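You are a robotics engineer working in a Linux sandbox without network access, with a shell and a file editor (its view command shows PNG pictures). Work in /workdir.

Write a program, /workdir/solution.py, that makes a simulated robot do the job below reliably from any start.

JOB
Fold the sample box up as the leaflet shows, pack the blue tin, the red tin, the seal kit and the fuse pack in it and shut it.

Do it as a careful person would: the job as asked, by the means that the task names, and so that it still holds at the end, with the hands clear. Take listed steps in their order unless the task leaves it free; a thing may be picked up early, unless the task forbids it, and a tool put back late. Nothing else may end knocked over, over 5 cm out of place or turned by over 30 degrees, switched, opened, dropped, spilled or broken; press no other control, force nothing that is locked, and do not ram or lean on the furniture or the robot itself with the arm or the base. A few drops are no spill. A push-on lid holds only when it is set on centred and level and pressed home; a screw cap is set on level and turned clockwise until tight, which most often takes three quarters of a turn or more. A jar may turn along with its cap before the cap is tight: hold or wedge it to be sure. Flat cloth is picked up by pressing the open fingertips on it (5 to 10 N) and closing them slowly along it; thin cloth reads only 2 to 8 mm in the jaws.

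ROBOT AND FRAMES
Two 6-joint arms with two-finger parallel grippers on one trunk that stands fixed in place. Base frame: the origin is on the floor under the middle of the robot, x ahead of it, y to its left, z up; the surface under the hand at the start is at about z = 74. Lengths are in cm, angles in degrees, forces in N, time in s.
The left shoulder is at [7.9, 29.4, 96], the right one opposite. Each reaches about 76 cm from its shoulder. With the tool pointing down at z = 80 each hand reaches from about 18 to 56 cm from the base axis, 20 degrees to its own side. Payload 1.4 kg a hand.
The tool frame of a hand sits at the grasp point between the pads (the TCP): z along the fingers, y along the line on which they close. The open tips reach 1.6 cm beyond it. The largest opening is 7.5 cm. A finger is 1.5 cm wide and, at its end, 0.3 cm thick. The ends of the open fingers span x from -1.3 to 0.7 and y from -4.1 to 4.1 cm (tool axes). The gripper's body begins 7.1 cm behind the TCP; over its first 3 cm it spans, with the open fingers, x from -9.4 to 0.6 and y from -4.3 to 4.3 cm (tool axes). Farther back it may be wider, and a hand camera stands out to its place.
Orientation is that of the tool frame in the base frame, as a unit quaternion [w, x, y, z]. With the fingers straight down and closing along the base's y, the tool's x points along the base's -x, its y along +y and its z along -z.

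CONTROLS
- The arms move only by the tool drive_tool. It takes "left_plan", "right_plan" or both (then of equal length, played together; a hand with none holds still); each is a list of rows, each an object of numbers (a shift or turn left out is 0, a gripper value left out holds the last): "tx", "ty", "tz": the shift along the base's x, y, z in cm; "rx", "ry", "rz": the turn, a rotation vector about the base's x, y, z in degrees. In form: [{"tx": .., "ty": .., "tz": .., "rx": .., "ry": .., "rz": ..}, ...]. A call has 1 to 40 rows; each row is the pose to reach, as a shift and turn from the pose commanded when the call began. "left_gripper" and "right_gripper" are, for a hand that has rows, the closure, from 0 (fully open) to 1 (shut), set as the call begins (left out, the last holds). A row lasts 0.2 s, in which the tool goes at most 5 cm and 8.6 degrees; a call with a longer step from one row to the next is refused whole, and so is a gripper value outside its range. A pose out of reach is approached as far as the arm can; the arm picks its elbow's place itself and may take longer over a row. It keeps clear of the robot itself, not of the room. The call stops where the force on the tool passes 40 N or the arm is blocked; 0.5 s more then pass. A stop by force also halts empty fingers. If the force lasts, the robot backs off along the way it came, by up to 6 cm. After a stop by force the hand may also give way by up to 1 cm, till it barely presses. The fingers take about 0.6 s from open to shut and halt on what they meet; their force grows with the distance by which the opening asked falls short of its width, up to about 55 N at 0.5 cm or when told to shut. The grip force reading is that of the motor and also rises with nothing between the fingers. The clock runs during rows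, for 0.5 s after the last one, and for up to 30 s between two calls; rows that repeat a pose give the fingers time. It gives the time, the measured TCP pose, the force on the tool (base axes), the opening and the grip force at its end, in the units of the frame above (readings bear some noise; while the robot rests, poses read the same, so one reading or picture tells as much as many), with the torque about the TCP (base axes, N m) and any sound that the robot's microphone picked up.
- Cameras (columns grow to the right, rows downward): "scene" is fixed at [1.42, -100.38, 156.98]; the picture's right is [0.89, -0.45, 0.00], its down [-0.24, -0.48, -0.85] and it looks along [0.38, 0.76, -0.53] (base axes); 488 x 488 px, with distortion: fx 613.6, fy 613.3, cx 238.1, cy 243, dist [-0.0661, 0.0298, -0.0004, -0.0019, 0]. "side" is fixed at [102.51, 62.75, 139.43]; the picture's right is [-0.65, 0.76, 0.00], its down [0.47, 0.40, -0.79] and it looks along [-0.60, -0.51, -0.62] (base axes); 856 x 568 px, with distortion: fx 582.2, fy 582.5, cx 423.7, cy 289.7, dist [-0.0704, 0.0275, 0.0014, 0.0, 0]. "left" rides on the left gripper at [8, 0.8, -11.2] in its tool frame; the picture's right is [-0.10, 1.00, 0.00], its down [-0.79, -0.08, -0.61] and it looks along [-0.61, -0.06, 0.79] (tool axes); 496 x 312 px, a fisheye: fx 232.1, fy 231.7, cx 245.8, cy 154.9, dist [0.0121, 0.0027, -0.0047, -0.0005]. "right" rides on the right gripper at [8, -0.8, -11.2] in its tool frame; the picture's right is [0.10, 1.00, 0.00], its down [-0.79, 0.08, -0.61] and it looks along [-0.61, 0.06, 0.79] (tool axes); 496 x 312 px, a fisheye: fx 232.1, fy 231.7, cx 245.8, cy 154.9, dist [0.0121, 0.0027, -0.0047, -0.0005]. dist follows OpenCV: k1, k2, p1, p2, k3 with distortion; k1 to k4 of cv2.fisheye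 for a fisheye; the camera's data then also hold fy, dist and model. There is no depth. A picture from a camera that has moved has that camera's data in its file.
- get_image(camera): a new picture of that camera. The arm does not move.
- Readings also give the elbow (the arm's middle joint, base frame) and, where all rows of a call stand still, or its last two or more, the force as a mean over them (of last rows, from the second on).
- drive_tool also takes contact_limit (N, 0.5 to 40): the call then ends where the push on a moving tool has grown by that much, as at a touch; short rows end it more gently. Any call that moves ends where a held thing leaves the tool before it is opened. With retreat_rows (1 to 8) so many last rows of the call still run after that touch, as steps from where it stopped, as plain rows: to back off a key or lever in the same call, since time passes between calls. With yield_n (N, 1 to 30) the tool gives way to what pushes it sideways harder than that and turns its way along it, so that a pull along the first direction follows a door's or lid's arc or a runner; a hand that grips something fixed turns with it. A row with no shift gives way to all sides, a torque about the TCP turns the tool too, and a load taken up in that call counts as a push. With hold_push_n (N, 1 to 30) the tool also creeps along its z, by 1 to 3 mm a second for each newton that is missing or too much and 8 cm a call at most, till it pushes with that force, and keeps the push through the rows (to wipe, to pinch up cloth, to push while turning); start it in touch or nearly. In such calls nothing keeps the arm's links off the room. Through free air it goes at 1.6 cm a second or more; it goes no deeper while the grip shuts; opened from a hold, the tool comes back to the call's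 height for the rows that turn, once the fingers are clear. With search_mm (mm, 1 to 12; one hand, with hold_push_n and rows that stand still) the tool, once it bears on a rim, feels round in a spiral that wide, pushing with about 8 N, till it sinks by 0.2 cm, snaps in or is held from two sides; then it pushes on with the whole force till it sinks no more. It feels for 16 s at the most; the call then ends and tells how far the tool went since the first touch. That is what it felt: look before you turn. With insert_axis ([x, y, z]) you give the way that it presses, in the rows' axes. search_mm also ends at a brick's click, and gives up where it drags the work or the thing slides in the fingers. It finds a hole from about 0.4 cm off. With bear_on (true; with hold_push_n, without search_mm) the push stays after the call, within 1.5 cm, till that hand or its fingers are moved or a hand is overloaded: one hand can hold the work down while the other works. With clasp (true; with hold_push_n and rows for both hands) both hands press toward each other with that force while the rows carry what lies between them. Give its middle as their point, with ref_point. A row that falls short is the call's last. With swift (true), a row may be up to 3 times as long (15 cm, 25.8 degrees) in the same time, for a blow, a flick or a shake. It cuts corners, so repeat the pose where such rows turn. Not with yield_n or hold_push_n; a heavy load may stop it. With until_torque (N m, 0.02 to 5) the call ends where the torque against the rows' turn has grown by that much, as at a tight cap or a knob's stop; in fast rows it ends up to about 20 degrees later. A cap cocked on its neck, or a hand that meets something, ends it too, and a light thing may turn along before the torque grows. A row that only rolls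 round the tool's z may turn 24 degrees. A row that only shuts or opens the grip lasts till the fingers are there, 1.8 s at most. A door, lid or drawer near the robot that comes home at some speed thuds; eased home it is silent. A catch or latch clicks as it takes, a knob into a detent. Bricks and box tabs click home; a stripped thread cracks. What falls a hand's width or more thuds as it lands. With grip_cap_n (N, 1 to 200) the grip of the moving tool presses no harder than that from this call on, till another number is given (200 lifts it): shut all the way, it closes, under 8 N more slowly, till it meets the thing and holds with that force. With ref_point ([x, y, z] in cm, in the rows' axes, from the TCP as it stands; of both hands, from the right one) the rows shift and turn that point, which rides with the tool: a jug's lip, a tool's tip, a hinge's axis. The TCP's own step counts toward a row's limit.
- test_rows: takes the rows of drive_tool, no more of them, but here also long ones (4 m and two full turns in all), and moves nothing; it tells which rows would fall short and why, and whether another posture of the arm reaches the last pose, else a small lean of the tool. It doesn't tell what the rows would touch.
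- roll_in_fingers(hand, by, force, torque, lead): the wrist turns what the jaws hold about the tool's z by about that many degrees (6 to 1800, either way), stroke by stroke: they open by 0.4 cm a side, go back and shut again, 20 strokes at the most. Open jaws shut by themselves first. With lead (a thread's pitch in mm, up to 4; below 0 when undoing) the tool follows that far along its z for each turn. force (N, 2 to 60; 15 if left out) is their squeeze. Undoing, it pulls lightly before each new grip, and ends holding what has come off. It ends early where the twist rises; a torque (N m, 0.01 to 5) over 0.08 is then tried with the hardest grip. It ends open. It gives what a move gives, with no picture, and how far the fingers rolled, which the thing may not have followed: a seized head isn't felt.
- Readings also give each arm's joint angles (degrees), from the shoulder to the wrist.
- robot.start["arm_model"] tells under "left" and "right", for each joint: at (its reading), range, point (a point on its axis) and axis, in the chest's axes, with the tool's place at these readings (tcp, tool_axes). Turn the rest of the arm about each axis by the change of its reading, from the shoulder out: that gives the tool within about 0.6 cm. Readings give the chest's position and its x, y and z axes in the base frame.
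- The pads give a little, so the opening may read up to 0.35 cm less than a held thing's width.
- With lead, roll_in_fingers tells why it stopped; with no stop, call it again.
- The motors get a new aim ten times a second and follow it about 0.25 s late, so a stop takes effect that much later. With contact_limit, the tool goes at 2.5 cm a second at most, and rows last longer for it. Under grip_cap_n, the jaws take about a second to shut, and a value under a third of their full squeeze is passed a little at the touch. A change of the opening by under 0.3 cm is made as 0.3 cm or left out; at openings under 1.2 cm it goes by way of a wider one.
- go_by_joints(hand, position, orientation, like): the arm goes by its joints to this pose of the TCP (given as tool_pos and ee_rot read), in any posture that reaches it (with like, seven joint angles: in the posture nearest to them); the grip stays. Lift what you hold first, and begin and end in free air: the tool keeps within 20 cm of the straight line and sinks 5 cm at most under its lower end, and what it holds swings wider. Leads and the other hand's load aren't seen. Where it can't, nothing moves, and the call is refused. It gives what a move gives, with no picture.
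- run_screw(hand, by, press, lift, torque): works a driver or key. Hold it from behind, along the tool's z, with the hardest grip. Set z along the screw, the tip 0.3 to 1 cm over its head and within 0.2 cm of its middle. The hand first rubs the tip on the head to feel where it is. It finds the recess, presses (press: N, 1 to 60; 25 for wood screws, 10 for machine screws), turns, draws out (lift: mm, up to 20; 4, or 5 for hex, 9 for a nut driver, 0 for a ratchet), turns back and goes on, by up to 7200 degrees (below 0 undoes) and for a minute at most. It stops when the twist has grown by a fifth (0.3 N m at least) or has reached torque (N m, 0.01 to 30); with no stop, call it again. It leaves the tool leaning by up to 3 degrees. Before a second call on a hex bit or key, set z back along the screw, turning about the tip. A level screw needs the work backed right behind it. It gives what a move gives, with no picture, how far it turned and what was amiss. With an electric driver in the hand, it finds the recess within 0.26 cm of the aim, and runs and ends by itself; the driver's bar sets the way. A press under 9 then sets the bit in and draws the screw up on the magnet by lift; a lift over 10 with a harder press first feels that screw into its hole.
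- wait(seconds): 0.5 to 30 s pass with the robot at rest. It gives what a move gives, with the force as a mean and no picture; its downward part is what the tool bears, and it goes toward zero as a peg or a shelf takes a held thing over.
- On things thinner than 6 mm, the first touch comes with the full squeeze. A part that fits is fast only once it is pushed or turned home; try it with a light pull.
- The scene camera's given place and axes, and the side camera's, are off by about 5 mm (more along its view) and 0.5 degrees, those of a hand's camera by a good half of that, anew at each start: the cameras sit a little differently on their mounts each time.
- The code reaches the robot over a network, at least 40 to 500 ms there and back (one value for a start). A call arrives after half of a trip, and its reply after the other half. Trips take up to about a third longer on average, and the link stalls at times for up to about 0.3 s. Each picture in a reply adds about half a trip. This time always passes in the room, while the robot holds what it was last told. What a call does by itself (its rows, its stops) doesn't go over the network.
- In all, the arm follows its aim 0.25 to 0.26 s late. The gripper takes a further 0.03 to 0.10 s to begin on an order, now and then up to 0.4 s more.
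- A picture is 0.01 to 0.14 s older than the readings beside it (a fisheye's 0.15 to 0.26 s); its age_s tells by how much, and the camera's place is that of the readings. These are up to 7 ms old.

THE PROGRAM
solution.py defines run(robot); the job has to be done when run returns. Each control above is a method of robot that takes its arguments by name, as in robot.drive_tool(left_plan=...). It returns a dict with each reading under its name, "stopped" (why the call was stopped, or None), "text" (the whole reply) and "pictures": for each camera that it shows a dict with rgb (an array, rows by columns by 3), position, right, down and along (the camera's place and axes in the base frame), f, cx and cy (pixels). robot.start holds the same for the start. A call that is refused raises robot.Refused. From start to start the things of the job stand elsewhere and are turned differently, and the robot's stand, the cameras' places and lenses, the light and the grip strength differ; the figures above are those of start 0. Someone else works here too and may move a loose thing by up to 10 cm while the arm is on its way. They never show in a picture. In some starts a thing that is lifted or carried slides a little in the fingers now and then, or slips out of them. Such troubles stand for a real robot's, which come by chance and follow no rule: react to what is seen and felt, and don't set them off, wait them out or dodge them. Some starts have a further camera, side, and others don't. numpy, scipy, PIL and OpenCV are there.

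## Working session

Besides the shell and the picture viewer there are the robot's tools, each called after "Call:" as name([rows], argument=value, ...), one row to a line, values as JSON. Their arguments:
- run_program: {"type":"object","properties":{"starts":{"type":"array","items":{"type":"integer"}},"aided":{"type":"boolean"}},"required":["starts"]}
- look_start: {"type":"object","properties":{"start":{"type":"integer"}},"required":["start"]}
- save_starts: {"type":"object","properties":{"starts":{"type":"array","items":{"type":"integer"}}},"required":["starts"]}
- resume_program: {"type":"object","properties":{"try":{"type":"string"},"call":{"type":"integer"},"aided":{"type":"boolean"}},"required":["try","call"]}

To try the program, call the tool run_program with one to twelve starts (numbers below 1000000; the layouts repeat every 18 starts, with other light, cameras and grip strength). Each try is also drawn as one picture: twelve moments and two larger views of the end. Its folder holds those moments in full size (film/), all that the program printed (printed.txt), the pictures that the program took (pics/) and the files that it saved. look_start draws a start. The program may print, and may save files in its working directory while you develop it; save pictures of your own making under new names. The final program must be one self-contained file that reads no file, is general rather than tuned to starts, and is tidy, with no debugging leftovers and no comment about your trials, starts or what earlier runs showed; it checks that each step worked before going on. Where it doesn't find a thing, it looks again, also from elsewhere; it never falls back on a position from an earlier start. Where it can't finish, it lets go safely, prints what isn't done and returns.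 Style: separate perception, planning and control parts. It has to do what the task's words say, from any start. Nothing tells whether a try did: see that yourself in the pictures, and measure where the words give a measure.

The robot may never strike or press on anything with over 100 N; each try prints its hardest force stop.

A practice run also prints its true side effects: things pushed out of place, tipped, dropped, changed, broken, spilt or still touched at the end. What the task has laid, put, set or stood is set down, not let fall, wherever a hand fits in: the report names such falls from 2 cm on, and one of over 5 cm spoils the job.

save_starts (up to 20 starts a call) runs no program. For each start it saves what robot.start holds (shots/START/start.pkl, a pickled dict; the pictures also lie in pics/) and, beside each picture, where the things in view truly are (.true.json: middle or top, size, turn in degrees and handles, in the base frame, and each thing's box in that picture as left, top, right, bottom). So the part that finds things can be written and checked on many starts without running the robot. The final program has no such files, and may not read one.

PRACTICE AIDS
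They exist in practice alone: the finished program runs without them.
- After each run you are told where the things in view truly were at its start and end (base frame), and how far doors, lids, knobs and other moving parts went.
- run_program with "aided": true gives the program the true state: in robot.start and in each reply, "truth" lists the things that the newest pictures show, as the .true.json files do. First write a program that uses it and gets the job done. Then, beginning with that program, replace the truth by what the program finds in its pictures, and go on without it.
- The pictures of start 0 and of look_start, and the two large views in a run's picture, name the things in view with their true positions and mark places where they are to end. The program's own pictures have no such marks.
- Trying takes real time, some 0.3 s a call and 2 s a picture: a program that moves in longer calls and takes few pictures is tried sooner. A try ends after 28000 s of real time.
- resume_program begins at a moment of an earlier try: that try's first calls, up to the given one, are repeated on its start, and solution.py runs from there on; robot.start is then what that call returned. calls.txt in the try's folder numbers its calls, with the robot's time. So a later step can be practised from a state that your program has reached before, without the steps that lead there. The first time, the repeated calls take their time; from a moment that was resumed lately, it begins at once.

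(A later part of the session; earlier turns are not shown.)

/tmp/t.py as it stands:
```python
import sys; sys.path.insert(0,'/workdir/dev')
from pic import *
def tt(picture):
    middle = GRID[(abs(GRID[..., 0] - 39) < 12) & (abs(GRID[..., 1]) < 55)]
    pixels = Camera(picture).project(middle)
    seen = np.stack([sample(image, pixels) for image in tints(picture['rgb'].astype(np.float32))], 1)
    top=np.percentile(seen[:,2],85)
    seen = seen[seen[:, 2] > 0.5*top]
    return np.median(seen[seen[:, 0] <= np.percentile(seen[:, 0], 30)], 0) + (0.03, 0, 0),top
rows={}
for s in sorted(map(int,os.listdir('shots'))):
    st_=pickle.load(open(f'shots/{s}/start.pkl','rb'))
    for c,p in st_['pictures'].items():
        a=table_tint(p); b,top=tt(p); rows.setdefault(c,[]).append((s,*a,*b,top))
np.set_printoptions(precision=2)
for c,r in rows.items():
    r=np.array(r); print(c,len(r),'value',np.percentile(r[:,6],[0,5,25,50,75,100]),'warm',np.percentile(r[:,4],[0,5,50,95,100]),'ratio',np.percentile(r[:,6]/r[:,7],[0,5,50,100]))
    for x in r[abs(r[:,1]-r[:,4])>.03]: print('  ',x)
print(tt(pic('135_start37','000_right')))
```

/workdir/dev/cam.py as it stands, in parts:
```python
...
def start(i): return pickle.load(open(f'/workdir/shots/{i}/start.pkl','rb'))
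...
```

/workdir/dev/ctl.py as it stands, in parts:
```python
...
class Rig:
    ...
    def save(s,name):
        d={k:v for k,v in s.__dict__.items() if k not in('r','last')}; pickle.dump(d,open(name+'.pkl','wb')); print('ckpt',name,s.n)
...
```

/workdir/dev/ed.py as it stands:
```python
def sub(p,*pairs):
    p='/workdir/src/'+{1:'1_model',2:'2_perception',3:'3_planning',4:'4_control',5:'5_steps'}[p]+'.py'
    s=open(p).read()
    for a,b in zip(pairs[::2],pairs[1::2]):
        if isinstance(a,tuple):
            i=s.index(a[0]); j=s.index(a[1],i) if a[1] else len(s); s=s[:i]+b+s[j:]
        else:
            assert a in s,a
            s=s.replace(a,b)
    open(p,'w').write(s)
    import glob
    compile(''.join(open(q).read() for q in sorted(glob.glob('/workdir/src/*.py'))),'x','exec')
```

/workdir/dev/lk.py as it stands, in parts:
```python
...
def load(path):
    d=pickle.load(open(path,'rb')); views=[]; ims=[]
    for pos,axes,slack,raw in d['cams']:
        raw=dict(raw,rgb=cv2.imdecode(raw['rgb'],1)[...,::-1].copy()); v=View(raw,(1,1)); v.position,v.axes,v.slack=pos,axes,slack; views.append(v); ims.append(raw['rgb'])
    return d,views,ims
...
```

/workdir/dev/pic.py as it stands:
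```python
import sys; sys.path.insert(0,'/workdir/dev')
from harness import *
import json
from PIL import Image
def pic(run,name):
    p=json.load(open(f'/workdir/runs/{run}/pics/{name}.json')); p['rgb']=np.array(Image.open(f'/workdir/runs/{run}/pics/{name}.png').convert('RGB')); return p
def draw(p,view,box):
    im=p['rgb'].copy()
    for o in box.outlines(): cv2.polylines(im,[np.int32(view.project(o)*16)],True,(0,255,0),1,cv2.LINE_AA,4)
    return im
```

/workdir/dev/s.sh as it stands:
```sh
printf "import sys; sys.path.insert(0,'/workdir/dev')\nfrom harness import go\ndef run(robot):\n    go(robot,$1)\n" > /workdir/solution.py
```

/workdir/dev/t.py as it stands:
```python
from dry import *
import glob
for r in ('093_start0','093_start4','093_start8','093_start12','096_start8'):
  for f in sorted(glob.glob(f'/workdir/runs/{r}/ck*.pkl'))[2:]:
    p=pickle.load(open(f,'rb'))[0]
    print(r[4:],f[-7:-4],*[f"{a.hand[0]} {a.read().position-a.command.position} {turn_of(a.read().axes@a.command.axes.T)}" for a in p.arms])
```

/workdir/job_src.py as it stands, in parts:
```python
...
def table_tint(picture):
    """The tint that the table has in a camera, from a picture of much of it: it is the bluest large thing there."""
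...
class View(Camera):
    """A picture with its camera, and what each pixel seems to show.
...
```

```bash
cd /workdir; cat > /tmp/e.py <<'E'
import sys; sys.path.insert(0,'/workdir/dev')
from ed import sub
sub(2,"    seen = seen[seen[:, 2] > 90]\n","    seen = seen[seen[:, 2] > 0.45 * np.percentile(seen[:, 2], 85)]\n",
"& (value > 80)","& (value > 0.48 * table[2])")
E
python3 /tmp/e.py; grep -n "0.48 \* table\|0.45 \* np.perc" src/2_perception.py; cat src/3_planning.py
```

```text
47:    seen = seen[seen[:, 2] > 0.45 * np.percentile(seen[:, 2], 85)]
62:        alike = (abs(warmth - table[0]) < 0.16) & (abs(greenness - table[1]) < 0.06) & (value > 0.48 * table[2])
# =============================================================================
# Planning
# =============================================================================

TIP = vec(0.6, 0, 1.6)
OPEN = 7.5
DOWN = np.diag([-1.0, 1, -1])
BEAM_FRONT, BEAM_TOP = 16.0, 100.0

# Balls (x, y, z, radius in tool axes) that make up a finger, from its pad, and the rest of a hand.
FINGER_BALLS = np.array([(0.2, 0.2, 1.2, 0.4), (-1, 0.2, 0.6, 0.4), (0, 0.4, -1, 0.7), (-3, 0.3, -1, 0.6),
                         (-5, 0.4, -2.7, 0.7), (-7, 0.4, -4.2, 0.7), (-9, 0.4, -5.6, 0.8), (0, 0.5, -3.5, 1),
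                         (-3, 0.3, -4.5, 1.4)])
HAND_BALLS = np.array([(x, y, -8.3, 2.2) for x in (-1.5, -7.3) for y in (-5, 0, 5)] +
                      [(-4.4, 0, -12, 4.5), (-4.4, 0, -17, 4.5), (7.3, 0, -11.5, 2.5), (3, 0, -11, 2)])


class Way(namedtuple('Way', 'position axes force torque', defaults=(NONE, NONE))):
    """A pose of a hand, with the force and the torque that it is to exert there."""

    @property
    def tip(self):
        return self.position + self.axes @ TIP

    def shifted(self, by):
        return self._replace(position=self.position + by)

    def backed(self, by):
        """This pose drawn back along the fingers, exerting nothing."""
        return Way(self.position - self.axes[:, 2] * by, self.axes)

    def resembles(self, other):
        return norm(self.tip - other.tip) < 3 and norm(turn_of(self.axes @ other.axes.T)) < 10

    def toward(self, other, share):
        axes = turn(turn_of(other.axes @ self.axes.T) * share) @ self.axes
        tip, force, torque = (a + (b - a) * share for a, b in
                              ((self.tip, other.tip), (self.force, other.force), (self.torque, other.torque)))
        return Way(tip - axes @ TIP, axes, force, torque)


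def tool_axes(along, camera):
    along = unit(along)
    across = unit(camera - along * (camera @ along))
    return np.stack([across, np.cross(along, across), along], 1)


def aim(box, tip, along, camera, finger=NONE, push=NONE, twist=NONE):
    """A way given in box axes. finger leads from between the fingertips to the one that is meant."""
    frame = box.frame()[0]
    axes, tip, force = tool_axes(frame @ along, frame @ camera), box.world(tip), frame @ push
    position = tip - axes @ TIP - frame @ finger
    return Way(position, axes, force, np.cross((tip - position) / 100, force) + box.mirror * frame @ twist)


def astride(box, v, z, slant=0, finger=0, push=(0, 0), u=-1.5):
    """A hand that closes along V, its fingers leaning toward the lid by slant.

    (u, v, z) is the place of the fingertip that lies by finger toward the lid from the middle.
    """
    rock = turn(U * slant)
    return aim(box, vec(u, v, z), rock @ -Z, -U, rock @ V * finger, vec(0, *push))


def crease_moment(angle, length):
    return 0.0006 * length * (8 + 0.38 * angle)


# --- the arms ----------------------------------------------------------------

Posture = namedtuple('Posture', 'position axes joints spindles')


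class Chain:
    """Kinematics of an arm with soft joints, which stand a little off their readings."""

    STIFFNESS = np.radians([80, 80, 80, 10, 10, 10])
    GIVE = vec(0, 0.08, 0, 0.85, 0.4, 0)
    WEIGHTS = 9.81 * vec(0, 1.47, 0.98, 0.47, 0.4, 0.7)

    def __init__(self, start, hand):
        model = start['arm_model'][hand]
        chest, origin = np.array(start['chest axes'], float).T, vec(*start['chest position'])
        used = norm(np.array(model['axis'], float)) > 0.5
        self.rest, self.limits = np.array(model['at'])[used], np.array(model['range'])[used]
        self.joints = np.array(model['point'])[used] @ chest.T + origin
        self.spindles = unit(np.array(model['axis'])[used] @ chest.T)
        self.position, self.axes = chest @ model['tcp'] + origin, turn(turn_of(chest @ np.array(model['tool_axes']).T))
        self.offsets = np.zeros(6)
        joints = self.joints
        self.heading = atan(*(joints[1] - joints[0])[1::-1])
        ahead = vec(cos(self.heading), sin(self.heading), 0)
        wrist = joints[5] + self.spindles[5] * ((joints[4] - joints[5]) @ self.spindles[5])
        links = np.diff([joints[1], joints[2], joints[3], wrist], axis=0)
        self.wrist, self.lengths = self.axes.T @ (wrist - self.position), norm(links)
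        self.slopes = (atan(links @ ahead, links[:, 2]) + [180, 0, 0]) % 360 - [180, 0, 0]
        self.shoulder = (joints[1] - joints[0]) @ ahead

    def posture(self, angles):
        axes, shift, joints, spindles = np.eye(3), NONE, [], []
        for joint, spindle, change in zip(self.joints, self.spindles, angles - self.rest):
            joints.append(axes @ joint + shift)
            spindles.append(axes @ spindle)
            axes = axes @ turn(spindle * change)
            shift = joints[-1] - axes @ joint
        return Posture(axes @ self.position + shift, axes @ self.axes, np.array(joints), np.array(spindles))

    def way(self, angles):
        return Way(*self.posture(angles)[:2])

    def solve(self, way):
        """Joint angles for a pose, and by how much the arm is too short for it."""
        def between(a, b, about):
            return atan(np.linalg.det([a, b, about]), a @ b)

        wrist = way.position + way.axes @ self.wrist - self.joints[0]
        heading = atan(wrist[1], wrist[0])
        ahead = vec(cos(heading), sin(heading), 0)
        upper, fore, short = self.lengths
        last = atan(way.axes[:, 2] @ ahead, way.axes[2, 2]) % 360
        out = wrist @ ahead - self.shoulder - short * sin(last)
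        up = wrist[2] + self.joints[0, 2] - self.joints[1, 2] - short * cos(last)
        span = np.hypot(out, up)
        bend = np.degrees(np.arccos(np.clip((span ** 2 - upper ** 2 - fore ** 2) / (2 * upper * fore), -1, 1)))
        first = atan(out, up) - atan(fore * sin(bend), upper + fore * cos(bend))
        pitches = np.diff(vec(first, first + bend, last) - self.slopes, prepend=0)
        swing, spindles = wrap(heading - self.heading) * self.spindles[0, 2], self.spindles
        left = (turn(spindles[0] * swing) @ turn(spindles[1] * pitches.sum())).T @ way.axes @ self.axes.T
        angles = self.rest + vec(swing, *pitches, between(spindles[5], left @ spindles[5], spindles[4]),
                                 between(left.T @ spindles[4], spindles[4], spindles[5]))
        angles[5] = wrap(angles[5])
        return angles, max(0, span - upper - fore)

    def torques(self, angles, way):
        """The torques that the arm's weight puts on the joints, and those that the way's push takes."""
        position, axes, joints, spindles = self.posture(angles)
        middles = np.vstack([joints[0], (joints[1:4] + joints[2:5]) / 2, joints[5], position + axes @ (-4.4, 0, -9.5)])
        arms = np.triu(np.ones((6, 6)))[..., None] * (middles - joints[:, None]) * self.WEIGHTS[:, None] / 100
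        weight = (np.cross(arms.sum(1), -Z) * spindles).sum(1)
        return weight, ((np.cross((position - joints) / 100, way.force) + way.torque) * spindles).sum(1)

    def actual(self, read, exerting=Way(NONE, DOWN)):
        """Where the hand truly is when it reads as this pose."""
        angles = self.solve(read)[0]
        weight, push = self.torques(angles, exerting)
        return self.way(angles + self.offsets + self.GIVE * (weight - push))

    def drive(self, way):
        """The motor angles at a way, those to command for its push, and the arm's shortfall."""
        angles, shortfall = self.solve(way)
        weight, push = self.torques(angles, way)
        motors = angles - self.offsets - self.GIVE * (weight - push)
        return motors, motors + push / self.STIFFNESS, shortfall

    def leeway(self, angles):
        return min((angles - self.limits[:, 0]).min(), (self.limits[:, 1] - angles).min(), angles[2] - 12)

    def margin(self, way):
        """How many degrees the arm has to spare for a way; below zero it can't be reached."""
        motors, command, shortfall = self.drive(way)
        rest, lead = self.way(motors), self.way(command)
        strain = min(12.4 - norm(lead.position - rest.position), 22 - norm(turn_of(lead.axes @ rest.axes.T)))
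        return min(self.leeway(motors), self.leeway(command), 3 * beam_clearance(hand_balls(lead, OPEN)),
                   10 * strain) - 100 * shortfall

    def balls(self, angles, gap, load=0):
        posture = self.posture(angles)
        elbow, wrist, knuckle = posture.joints[2:5]
        links = np.vstack([np.linspace(elbow, wrist, 5), knuckle])
        return np.vstack([hand_balls(posture, gap, load), np.c_[links, np.full(6, 5.0)]])


def hand_balls(way, gap, load=0):
    """The balls of a hand in the base frame; load is the radius of a thing that it holds."""
    finger = FINGER_BALLS + (0, gap / 2, 0, 0)
    held = [(-0.5 + (load - 1) * cos(a), (load - 1) * sin(a), 1, 1.1) for a in range(0, 360, 45) if load]
    balls = np.vstack([finger, finger * (1, -1, 1, 1), HAND_BALLS, np.reshape(held, (-1, 4))])
    return np.c_[balls[:, :3] @ way.axes.T + way.position, balls[:, 3]]


def beam_clearance(balls):
    """How far the balls stay from the beam that carries the arms."""
    return np.maximum(balls[:, 0] - balls[:, 3] - BEAM_FRONT, balls[:, 2] - balls[:, 3] - BEAM_TOP).min()


class Room:
    """What an arm has to keep clear of: points, the balls of the other arm, the table and the beam."""

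    def __init__(self, points, other):
        self.tree, self.other = cKDTree(points), other

    def around(self, balls):
        apart = norm(balls[:, None, :3] - self.other[:, :3]) - balls[:, 3:] - self.other[:, 3]
        return min((self.tree.query(balls[:, :3])[0] - balls[:, 3]).min(), apart.min() - 2, beam_clearance(balls) + 1)

    def clearance(self, balls):
        return min(self.around(balls), (balls[:, 2] - balls[:, 3]).min() - TABLE)


def routes(chain, start, goal, room, gap, load=0):
    """Lists of ways that lead from start to goal with room to spare, the shortest first."""
    def clearance(angles):
        return min(room.clearance(chain.balls(angles, gap, load)), chain.leeway(angles) / 2)

    def clear(angles):
        position = chain.way(angles).position
        needed = min(2.5, *(spare + 0.25 * norm(position - end.position) for spare, end in zip(spares, (start, goal))))
        return clearance(angles) > needed - 0.4

    def leg(a, b):
        return np.linspace(stops[a], stops[b], int(abs((stops[a] - stops[b]) * pace).max() / 3) + 2)[1:]

    def passable(a, b):
        if (a, b) not in known:
            known[a, b] = all(clear(angles) for angles in chance.permutation(leg(a, b)))
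        return known[a, b]

    def ways(path):
        return [chain.way(angles) for a, b in zip(path, path[1:]) for angles in leg(a, b)][:-1] + [goal]

    pace, known, chance = vec(1.3, 1.3, 1, 0.7, 0.7, 0.5), {}, np.random.default_rng()
    stops = [chain.solve(start)[0], chain.solve(goal)[0]]
    spares = [clearance(angles) for angles in stops]
    if passable(0, 1):
        yield ways([0, 1])
    vias = [way for end in (start, goal) for by in (4, 9, 14) for way in (end.backed(by), end.shifted(Z * by))]
    for share in np.clip(chance.uniform(-0.3, 1.3, 300), 0, 1):
        way = chain.way(stops[0] + (stops[1] - stops[0]) * share)
        vias.append(Way(way.position + chance.normal(Z * 5, (7, 9, 6)), turn(chance.normal(0, 10, 3)) @ way.axes))
    stops += [angles for angles, shortfall in map(chain.solve, vias) if not shortfall and clear(angles)][:100]
    length = norm((np.array(stops)[:, None] - stops) * pace) + 8
    length[0, 1] = np.inf
    for _ in range(2500):
        before, path = dijkstra(length, indices=0, return_predecessors=True)[1], [1]
        while path[0] > 0:
            path.insert(0, before[path[0]])
        if path[0] < 0:
            return
        legs = list(zip(path, path[1:]))
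        blocked = next((pair for pair in legs if not passable(*pair)), None)
        if blocked is None:
            yield ways(path)
        length[blocked or legs[len(legs) // 2]] = np.inf


Sighting = namedtuple('Sighting', 'read camera fit mount')


def camera_move(read, actual, mount, camera):
    """Shift and turn from a hand camera's given pose to its true one."""
    position = actual.position + actual.axes @ (read.axes.T @ (camera - read.position) + mount[:3])
    return np.r_[position - camera, turn_of(actual.axes @ turn(mount[3:]) @ read.axes.T)]


def fit_arms(chains, sightings, blank):
    """Joint offsets and camera mounts that explain both hands' views of the blank, and where it truly lies."""
    def misses(state):
        spin, middle, out = turn(Z * state[2]), blank.world(NONE), [state[:3] / 0.5]
        for chain, seen, own in zip(chains, sightings, state[3:].reshape(2, 12)):
            chain.offsets = own[:6]
            out += [own[:6] / (0.6, 1, 1, 2, 2, 1.5), (own[6:9] - np.median([s.mount for s in seen], 0)) / 0.07, own[9:] / 0.3]
            for s in seen:
                model, move = camera_move(s.read, chain.actual(s.read), own[6:], s.camera), s.fit.moves
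                place = middle + spin @ (s.camera + move[:3] - middle) + vec(*state[:2], 0)
                miss = np.r_[s.camera + model[:3] - place, turn_of(turn(model[3:]) @ (spin @ turn(move[3:])).T)]
                doubt = 0.5 * np.linalg.inv(s.fit.information) + np.diag(np.repeat((0.07, 0.12), 3) ** 2)
                out.append(np.linalg.solve(np.linalg.cholesky(doubt), miss))
        return np.concatenate(out)

    chains = [copy.copy(chain) for chain in chains]
    state = least_squares(misses, np.zeros(27), loss='soft_l1', f_scale=2, max_nfev=25).x
    blank = blank.but({name: blank[name] + change for name, change in zip(('x', 'y', 'yaw'), state)})
    return state[3:].reshape(2, 2, 6), blank, np.sqrt(np.mean(misses(state) ** 2))


# --- the box -----------------------------------------------------------------

# Places (x, y, yaw) of the box at which the hands can do each part of the folding.
FOR_NEAR_SIDE, FOR_FAR_SIDE, FOR_FRONT = (40.8, -4, 0), (34.5, -4, -5), (35.6, -4, -5)
FOR_LID, FOR_WINGS, FOR_PACKING = (38, -7, 5), (41.5, -8, 21), (38, -5, 3)

Edge = namedtuple('Edge', 'crease outward width camera pitches sideways')
EDGES = {'far side': Edge((HALF_WIDTH, -5), U, 4.93, -V, (10, -5), 3),
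         'near side': Edge((-HALF_WIDTH, -5), -U, 4.93, -V, (15, 15), 3)}


class Bite:
    """Raising a panel off the table: one finger pins the card behind the crease, the other draws the panel up."""

    PRESS = 24

    def __init__(self, box, edge, angle):
        self.box, self.edge, self.pitch = box, edge, edge.pitches[int(angle > 7)]
        self.steep = angle > 24
        self.span = 7.1 if self.steep else 6.65
        self.depth = min(6, self.span - edge.width * cos(angle if self.steep else max(0, angle - 8)))

    def way(self, rock=-2, gap=OPEN, height=0, press=0, moment=0, out=0):
        edge, hinge = self.edge, np.cross(self.edge.outward, Z)
        rocked = turn(hinge * rock)
        return aim(self.box, vec(*edge.crease, CARD + height) - edge.outward * (self.depth - out),
                   rocked @ lean(self.pitch, -edge.camera), rocked @ edge.camera, -rocked @ edge.outward * gap / 2,
                   -(Z + edge.outward * edge.sideways / self.PRESS) * press, hinge * moment)

    def rocked(self, rock, gap):
        return self.way(rock, gap, press=self.PRESS, moment=min(0.2, rock * 0.015))

    def gap(self, rock, angle):
        """The opening at which the tip of the drawing finger holds the panel at an angle."""
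        return (self.depth * sin(angle) + CARD) / sin(angle - rock)


def slope(angle):
    """The directions along a panel that rises toward the lid by an angle, and out of its inner face."""
    return vec(0, cos(angle), sin(angle)), vec(0, -sin(angle), cos(angle))


def behind_front(angle, radius):
    """The place (v, z) and the push of a fingertip that holds the front flap up at an angle."""
    return (-HALF_DEPTH - radius * cos(angle) - 0.25 * sin(angle), CARD / 2 + radius * sin(angle) - 0.25 * cos(angle),
            vec(sin(angle), cos(angle) / 2) * 28 / radius)


def on_lid(back, lid, along, off=0):
    """A point of the lid's outer face, for these slopes of the back wall and of the lid."""
    hinge = vec(0, HALF_DEPTH, CARD / 2) + slope(back)[0] * WALL
    return hinge + slope(lid)[0] * along - slope(lid)[1] * (CARD / 2 + off)


def slide_path(box, goal):
    """Places on the way of a slide, which keeps to the robot's side of the straight line."""
    lead = 2 if goal['x'] < box['x'] else 1
    return [box.but({name: box[name] + (goal[name] - box[name]) * min(1, share * (lead if name == 'x' else 1))
                     for name in ('x', 'y', 'yaw')}) for share in np.linspace(0, 1, 5)]


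def swept_cells(box):
    """The cells of the table that the box and the fingers pass over during the folding."""
    def patch(box, near, far):
        return box.world([(-4, near, 0), (6, near, 0), (6, far, 0), (-4, far, 0)])

    tray = box.but(dict.fromkeys([name for name in CREASES if 'side' in name or 'ear' in name] + ['front', 'top', 'inner'], 90))
    boxes = slide_path(box, box.placed(*FOR_NEAR_SIDE)) + [box.placed(*FOR_FAR_SIDE), tray.placed(*FOR_LID)]
    outlines = [outline for b in boxes + [tray.placed(*FOR_WINGS).but(back=30)] for outline in b.outlines()]
    outlines += [patch(box.placed(*FOR_FRONT), -25, -19), patch(box.placed(*FOR_LID), 35, 42)]
    return cells_under(outlines)


# --- the things --------------------------------------------------------------

Grip = namedtuple('Grip', 'name arm heading slant width gap')


def holding_way(foot, heading, slant=0):
    """The hand that holds a thing, its camera toward heading and its fingers leaning the other way by slant."""
    camera = vec(cos(heading), sin(heading), 0)
    axes = tool_axes(lean(slant, -camera), camera)
    return Way(foot + camera * (1.1 - slant / 30) + Z * 0.35 - axes @ TIP, axes)


def grips(thing, arms):
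    """The ways of taking a thing, the safest first."""
    kind = thing.kind
    sides = [(0, kind.width), (180, kind.width)]
    if not kind.round and kind.length < OPEN - 1:
        sides += [(90, kind.length), (270, kind.length)]
    options = [(slant + 2 * abs(askew) * (not kind.round) + 10 * (width > kind.width),
                Grip(thing['name'], arm, thing['yaw'] + side + askew, slant, width,
                     width + 1.3 if thing.in_tray else OPEN))
               for arm in arms for slant in (0, 14, 28, 40) for side, width in sides
               for askew in (range(0, 180, 15) if kind.round else (0, -13, 13, -25, 25))]
    return sorted(options, key=lambda option: option[0])


def usable(arm, way, room, gap):
    """How much room and reach an arm has to spare for setting down or taking up at a way."""
    reach = min(arm.chain.margin(way), arm.chain.margin(way.backed(6))) / 4
    if reach < 0.5:
        return min(reach, 0)
    balls = [arm.chain.balls(arm.chain.solve(w)[0], gap) for w in (way, way.backed(3), way.backed(6))]
    return min(reach, *(room.around(b) + 0.5 for b in balls))


def slots(box, thing, others, arm):
    """Free places for a thing in the box, as (foot, heading), those on the arm's own side first."""
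    places = []
    for row in (arm.side * box.mirror, -arm.side * box.mirror):
        v = 7.7 - thing.kind.length / 2 if row > 0 else thing.kind.length / 2 - 6.4
        toward = box.frame()[0] @ V * row
        places += [(box.world(vec(u, v, CARD)), atan(toward[1], toward[0])) for u in (4.3, -4.3)]
    return [place for place in places if all(norm(other.foot - place[0]) > 5 for other in others)]


def lies_well(thing, box):
    """Whether a thing in the tray leaves room for the wings and the flap of the lid."""
    u, v, _ = box.local(thing.corners()).T
    return abs(u).max() < 8.5 and v.min() > -7.5 and v.max() < 9.5


def free_spots(thing, others, free, shoulder):
    """Places on free cells of the table that an arm reaches with ease, the nearest to the thing first."""
    cells, spare = GRID[::4, ::4], distance_to(~free)[::4, ::4]
    reach = norm(cells[..., :2] - shoulder[:2])
    good = (spare > thing.radius + 3) & (reach > 25) & (reach < 47) & (cells[..., 0] > 27)
    for other in others:
        good &= norm(cells - other.foot) > thing.radius + other.radius + 4.5
    return sorted(cells[good], key=lambda cell: norm(cell - thing.foot))
```

Call:
save_starts(starts=[220,221,222,223,224,225,226,227,228,229,230,231,232,233,234,235,236,237,238,239])

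```text
shots/220: start.pkl, pics/000_scene.true.json, pics/000_right.true.json, pics/000_left.true.json, pics/000_side.true.json
shots/221: start.pkl, pics/000_scene.true.json, pics/000_right.true.json, pics/000_left.true.json, pics/000_side.true.json
shots/222: start.pkl, pics/000_scene.true.json, pics/000_right.true.json, pics/000_left.true.json, pics/000_side.true.json
shots/223: start.pkl, pics/000_scene.true.json, pics/000_right.true.json, pics/000_left.true.json, pics/000_side.true.json
shots/224: start.pkl, pics/000_scene.true.json, pics/000_right.true.json, pics/000_left.true.json, pics/000_side.true.json
shots/225: start.pkl, pics/000_scene.true.json, pics/000_right.true.json, pics/000_left.true.json, pics/000_side.true.json
shots/226: start.pkl, pics/000_scene.true.json, pics/000_right.true.json, pics/000_left.true.json, pics/000_side.true.json
shots/227: start.pkl, pics/000_scene.true.json, pics/000_right.true.json, pics/000_left.true.json, pics/000_side.true.json
shots/228: start.pkl, pics/000_scene.true.json, pics/000_right.true.json, pics/000_left.true.json, pics/000_side.true.json
shots/229: start.pkl, pics/000_scene.true.json, pics/000_right.true.json, pics/000_left.true.json, pics/000_side.true.json
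shots/230: start.pkl, pics/000_scene.true.json, pics/000_right.true.json, pics/000_left.true.json, pics/000_side.true.json
shots/231: start.pkl, pics/000_scene.true.json, pics/000_right.true.json, pics/000_left.true.json, pics/000_side.true.json
shots/232: start.pkl, pics/000_scene.true.json, pics/000_right.true.json, pics/000_left.true.json, pics/000_side.true.json
shots/233: start.pkl, pics/000_scene.true.json, pics/000_right.true.json, pics/000_left.true.json, pics/000_side.true.json
shots/234: start.pkl, pics/000_scene.true.json, pics/000_right.true.json, pics/000_left.true.json, pics/000_side.true.json
shots/235: start.pkl, pics/000_scene.true.json, pics/000_right.true.json, pics/000_left.true.json, pics/000_side.true.json
shots/236: start.pkl, pics/000_scene.true.json, pics/000_right.true.json, pics/000_left.true.json, pics/000_side.true.json
shots/237: start.pkl, pics/000_scene.true.json, pics/000_right.true.json, pics/000_left.true.json, pics/000_side.true.json
shots/238: start.pkl, pics/000_scene.true.json, pics/000_right.true.json, pics/000_left.true.json, pics/000_side.true.json
shots/239: start.pkl, pics/000_scene.true.json, pics/000_right.true.json, pics/000_left.true.json, pics/000_side.true.json
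```

Call:
save_starts(starts=[240,241,242,243,244,245,246,247,248,249,250,251,252,253,254,255,256,257,258,37])

```text
shots/240: start.pkl, pics/000_scene.true.json, pics/000_right.true.json, pics/000_left.true.json, pics/000_side.true.json
shots/241: start.pkl, pics/000_scene.true.json, pics/000_right.true.json, pics/000_left.true.json, pics/000_side.true.json
shots/242: start.pkl, pics/000_scene.true.json, pics/000_right.true.json, pics/000_left.true.json, pics/000_side.true.json
shots/243: start.pkl, pics/000_scene.true.json, pics/000_right.true.json, pics/000_left.true.json, pics/000_side.true.json
shots/244: start.pkl, pics/000_scene.true.json, pics/000_right.true.json, pics/000_left.true.json, pics/000_side.true.json
shots/245: start.pkl, pics/000_scene.true.json, pics/000_right.true.json, pics/000_left.true.json, pics/000_side.true.json
shots/246: start.pkl, pics/000_scene.true.json, pics/000_right.true.json, pics/000_left.true.json, pics/000_side.true.json
shots/247: start.pkl, pics/000_scene.true.json, pics/000_right.true.json, pics/000_left.true.json, pics/000_side.true.json
shots/248: start.pkl, pics/000_scene.true.json, pics/000_right.true.json, pics/000_left.true.json, pics/000_side.true.json
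shots/249: start.pkl, pics/000_scene.true.json, pics/000_right.true.json, pics/000_left.true.json, pics/000_side.true.json
shots/250: start.pkl, pics/000_scene.true.json, pics/000_right.true.json, pics/000_left.true.json, pics/000_side.true.json
shots/251: start.pkl, pics/000_scene.true.json, pics/000_right.true.json, pics/000_left.true.json, pics/000_side.true.json
shots/252: start.pkl, pics/000_scene.true.json, pics/000_right.true.json, pics/000_left.true.json, pics/000_side.true.json
shots/253: start.pkl, pics/000_scene.true.json, pics/000_right.true.json, pics/000_left.true.json, pics/000_side.true.json
shots/254: start.pkl, pics/000_scene.true.json, pics/000_right.true.json, pics/000_left.true.json, pics/000_side.true.json
shots/255: start.pkl, pics/000_scene.true.json, pics/000_right.true.json, pics/000_left.true.json, pics/000_side.true.json
shots/256: start.pkl, pics/000_scene.true.json, pics/000_right.true.json, pics/000_left.true.json, pics/000_side.true.json
shots/257: start.pkl, pics/000_scene.true.json, pics/000_right.true.json, pics/000_left.true.json, pics/000_side.true.json
shots/258: start.pkl, pics/000_scene.true.json, pics/000_right.true.json, pics/000_left.true.json, pics/000_side.true.json
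shots/37: start.pkl, pics/000_scene.true.json, pics/000_right.true.json, pics/000_left.true.json, pics/000_side.true.json
```

```bash
cd /workdir; time python3 dev/t1.py; python3 /tmp/t.py | head -8
```

```text
3 [ 0.1 -0.4  0.2] 0.85 {'scene': 0.88, 'right': 0.86, 'left': 0.82, 'side': 0.78} ['1.0', '0.9', '0.6', '0.5'] [-0.39, -0.39, -0.68, -0.34]
111 [ 0.  -0.2  0.2] 0.86 {'scene': 0.82, 'right': 0.91, 'left': 0.82, 'side': 0.88} ['0.3', '0.4', '0.2', '0.3'] [-0.23, -0.27, -0.19, -0.04]
117 [ 0.2 -0.3 -0.5] 0.88 {'scene': 0.92, 'right': 0.85, 'left': 0.89, 'side': 0.88} ['0.8', '0.9', '0.6', '0.5'] [-0.22, -0.21, -0.23, -0.08]
135 [-0.   0.1 -0.5] 0.80 {'scene': 0.88, 'right': 0.84, 'left': 0.92, 'side': 0.23} ['0.0', '0.1', '0.1', '0.2'] [-0.45, -0.24, -0.3, -0.26]
140 [ 0.1  0.1 -0.4] 0.82 {'scene': 0.86, 'right': 0.88, 'left': 0.93, 'side': 0.69} ['0.3', '0.4', '0.1', '0.0'] [-0.35, -0.28, -0.32, 0.21]
156 [ 0.3  0.2 -0. ] 0.90 {'scene': 0.94, 'right': 0.89, 'left': 0.95, 'side': 0.94} ['0.5', '0.4', '0.4', '0.4'] [-0.37, -0.47, -0.45, -0.5]
158 [-0.2  0.4 -0.6] 0.73 {'scene': 0.85, 'right': 0.89, 'left': 0.88, 'side': 0.41} ['0.3', '0.2', '0.3', '0.3'] [-0.2, -0.19, -0.14, -0.18]
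200 [-0.7  0.3  0.1] 0.67 {'scene': 0.86, 'right': 0.87, 'left': 0.06, 'side': 0.88} ['0.8', '0.7', '0.6', '1.1'] [-0.38, -0.16, -0.2, -0.33]
213 [ 0.6 -0.3  0.3] 0.89 {'scene': 0.92, 'right': 0.91, 'left': 0.88, 'side': 0.84} ['1.2', '1.2', '0.8', '0.8'] [-0.35, -0.37, -0.44, -0.36]
214 [ 0.3  0.2 -0.6] 0.83 {'scene': 0.89, 'right': 0.82, 'left': 0.82, 'side': 0.69} ['0.2', '0.3', '0.4', '0.4'] [-0.55, -0.38, -0.53, -0.43]
250 [-0.6  0.1 -0.5] 0.86 {'scene': 0.93, 'right': 0.88, 'left': 0.85, 'side': 0.78} ['0.5', '0.5', '0.4', '0.5'] [-0.2, -0.22, -0.1, -0.12]
scene 138 value [127.97 142.59 157.62 167.04 184.53 217.79] warm [-0.55 -0.39 -0.3  -0.2  -0.17] ratio [0.59 0.63 0.72 0.93]
right 138 value [ 81.19 142.   152.93 169.08 185.12 232.77] warm [-0.47 -0.41 -0.29 -0.18 -0.12] ratio [0.57 0.66 0.75 0.95]
left 138 value [115.14 139.42 161.3  175.23 189.16 253.76] warm [-0.68 -0.44 -0.29 -0.17 -0.1 ] ratio [0.62 0.66 0.75 1.  ]
side 138 value [126.62 139.58 153.08 163.26 174.87 239.48] warm [-0.5  -0.41 -0.29 -0.15  0.22] ratio [0.57 0.63 0.71 0.96]
(array([-0.31,  0.02, 81.19]), np.float32(110.0))
real	3m28.151s
user	6m43.533s
sys	0m2.282s
```

```bash
cd /workdir; cat > /tmp/t2.py <<'E'
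import sys; sys.path.insert(0,'/workdir/dev')
from pic import *
ims=[]
for s,c in [(200,'left'),(135,'side'),(158,'side'),(140,'side')]:
    p=pickle.load(open(f'shots/{s}/start.pkl','rb'))['pictures'][c]; p=dict(p,table=table_tint(p)); v=View(p,(1,3)); print(s,p['table'].round(2).tolist())
    im=np.hstack([p['rgb'],np.uint8(np.dstack([v.card*255,v.lit*100,v.table*255]))])
    ims.append(cv2.resize(im,(992,312 if c=='left' else 330),interpolation=cv2.INTER_AREA))
Image.fromarray(np.vstack(ims)).save('/tmp/w/a.png')
E
python3 /tmp/t2.py
```

```text
200 [-0.2, 0.05, 253.75]
135 [-0.26, -0.0, 166.78]
158 [-0.18, 0.01, 165.07]
140 [0.21, -0.05, 139.32]
```

View /tmp/w/a.png

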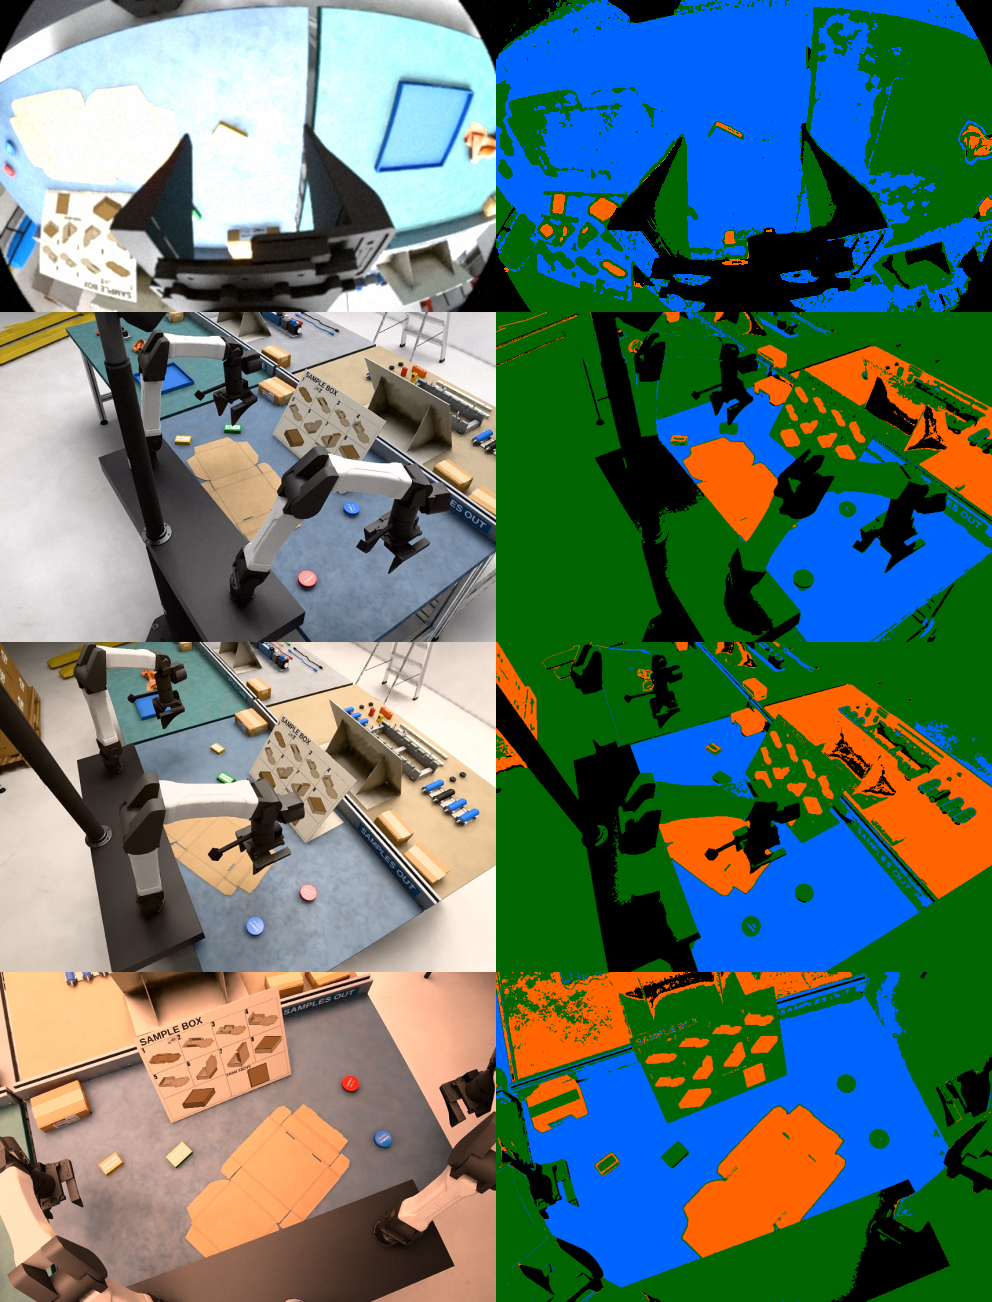

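```bash
cd /workdir; sh dev/s.sh "retry=4"; cat dev/f.sh
```

```text
# f.sh RUN from to max
sed -n "/${2:-.}/,/${3:-zzzz}/p" /workdir/runs/$1/log.txt | sed -E 's/; the commanded[^)]*//; s/stopped in row [0-9]+ //; s/ v3 s0\.[6-9][0-9]//; s/ r[0-9] / /; s/ \([0-9]+s cpu[0-9]+\)//; s/the force on the tool passed its limit at/FORCE/; s/\(the readings[^)]*\)?//; s/a move was cut short//; s/ L[0-9]+ / /; s/the held thing left the tool/LEFT/; s/front (-?[0-9])/f\1/g; s/top (-?[0-9])/t\1/g; s/inner (-?[0-9])/i\1/g' | cut -c1-${5:-125} | head -${4:-40}
```

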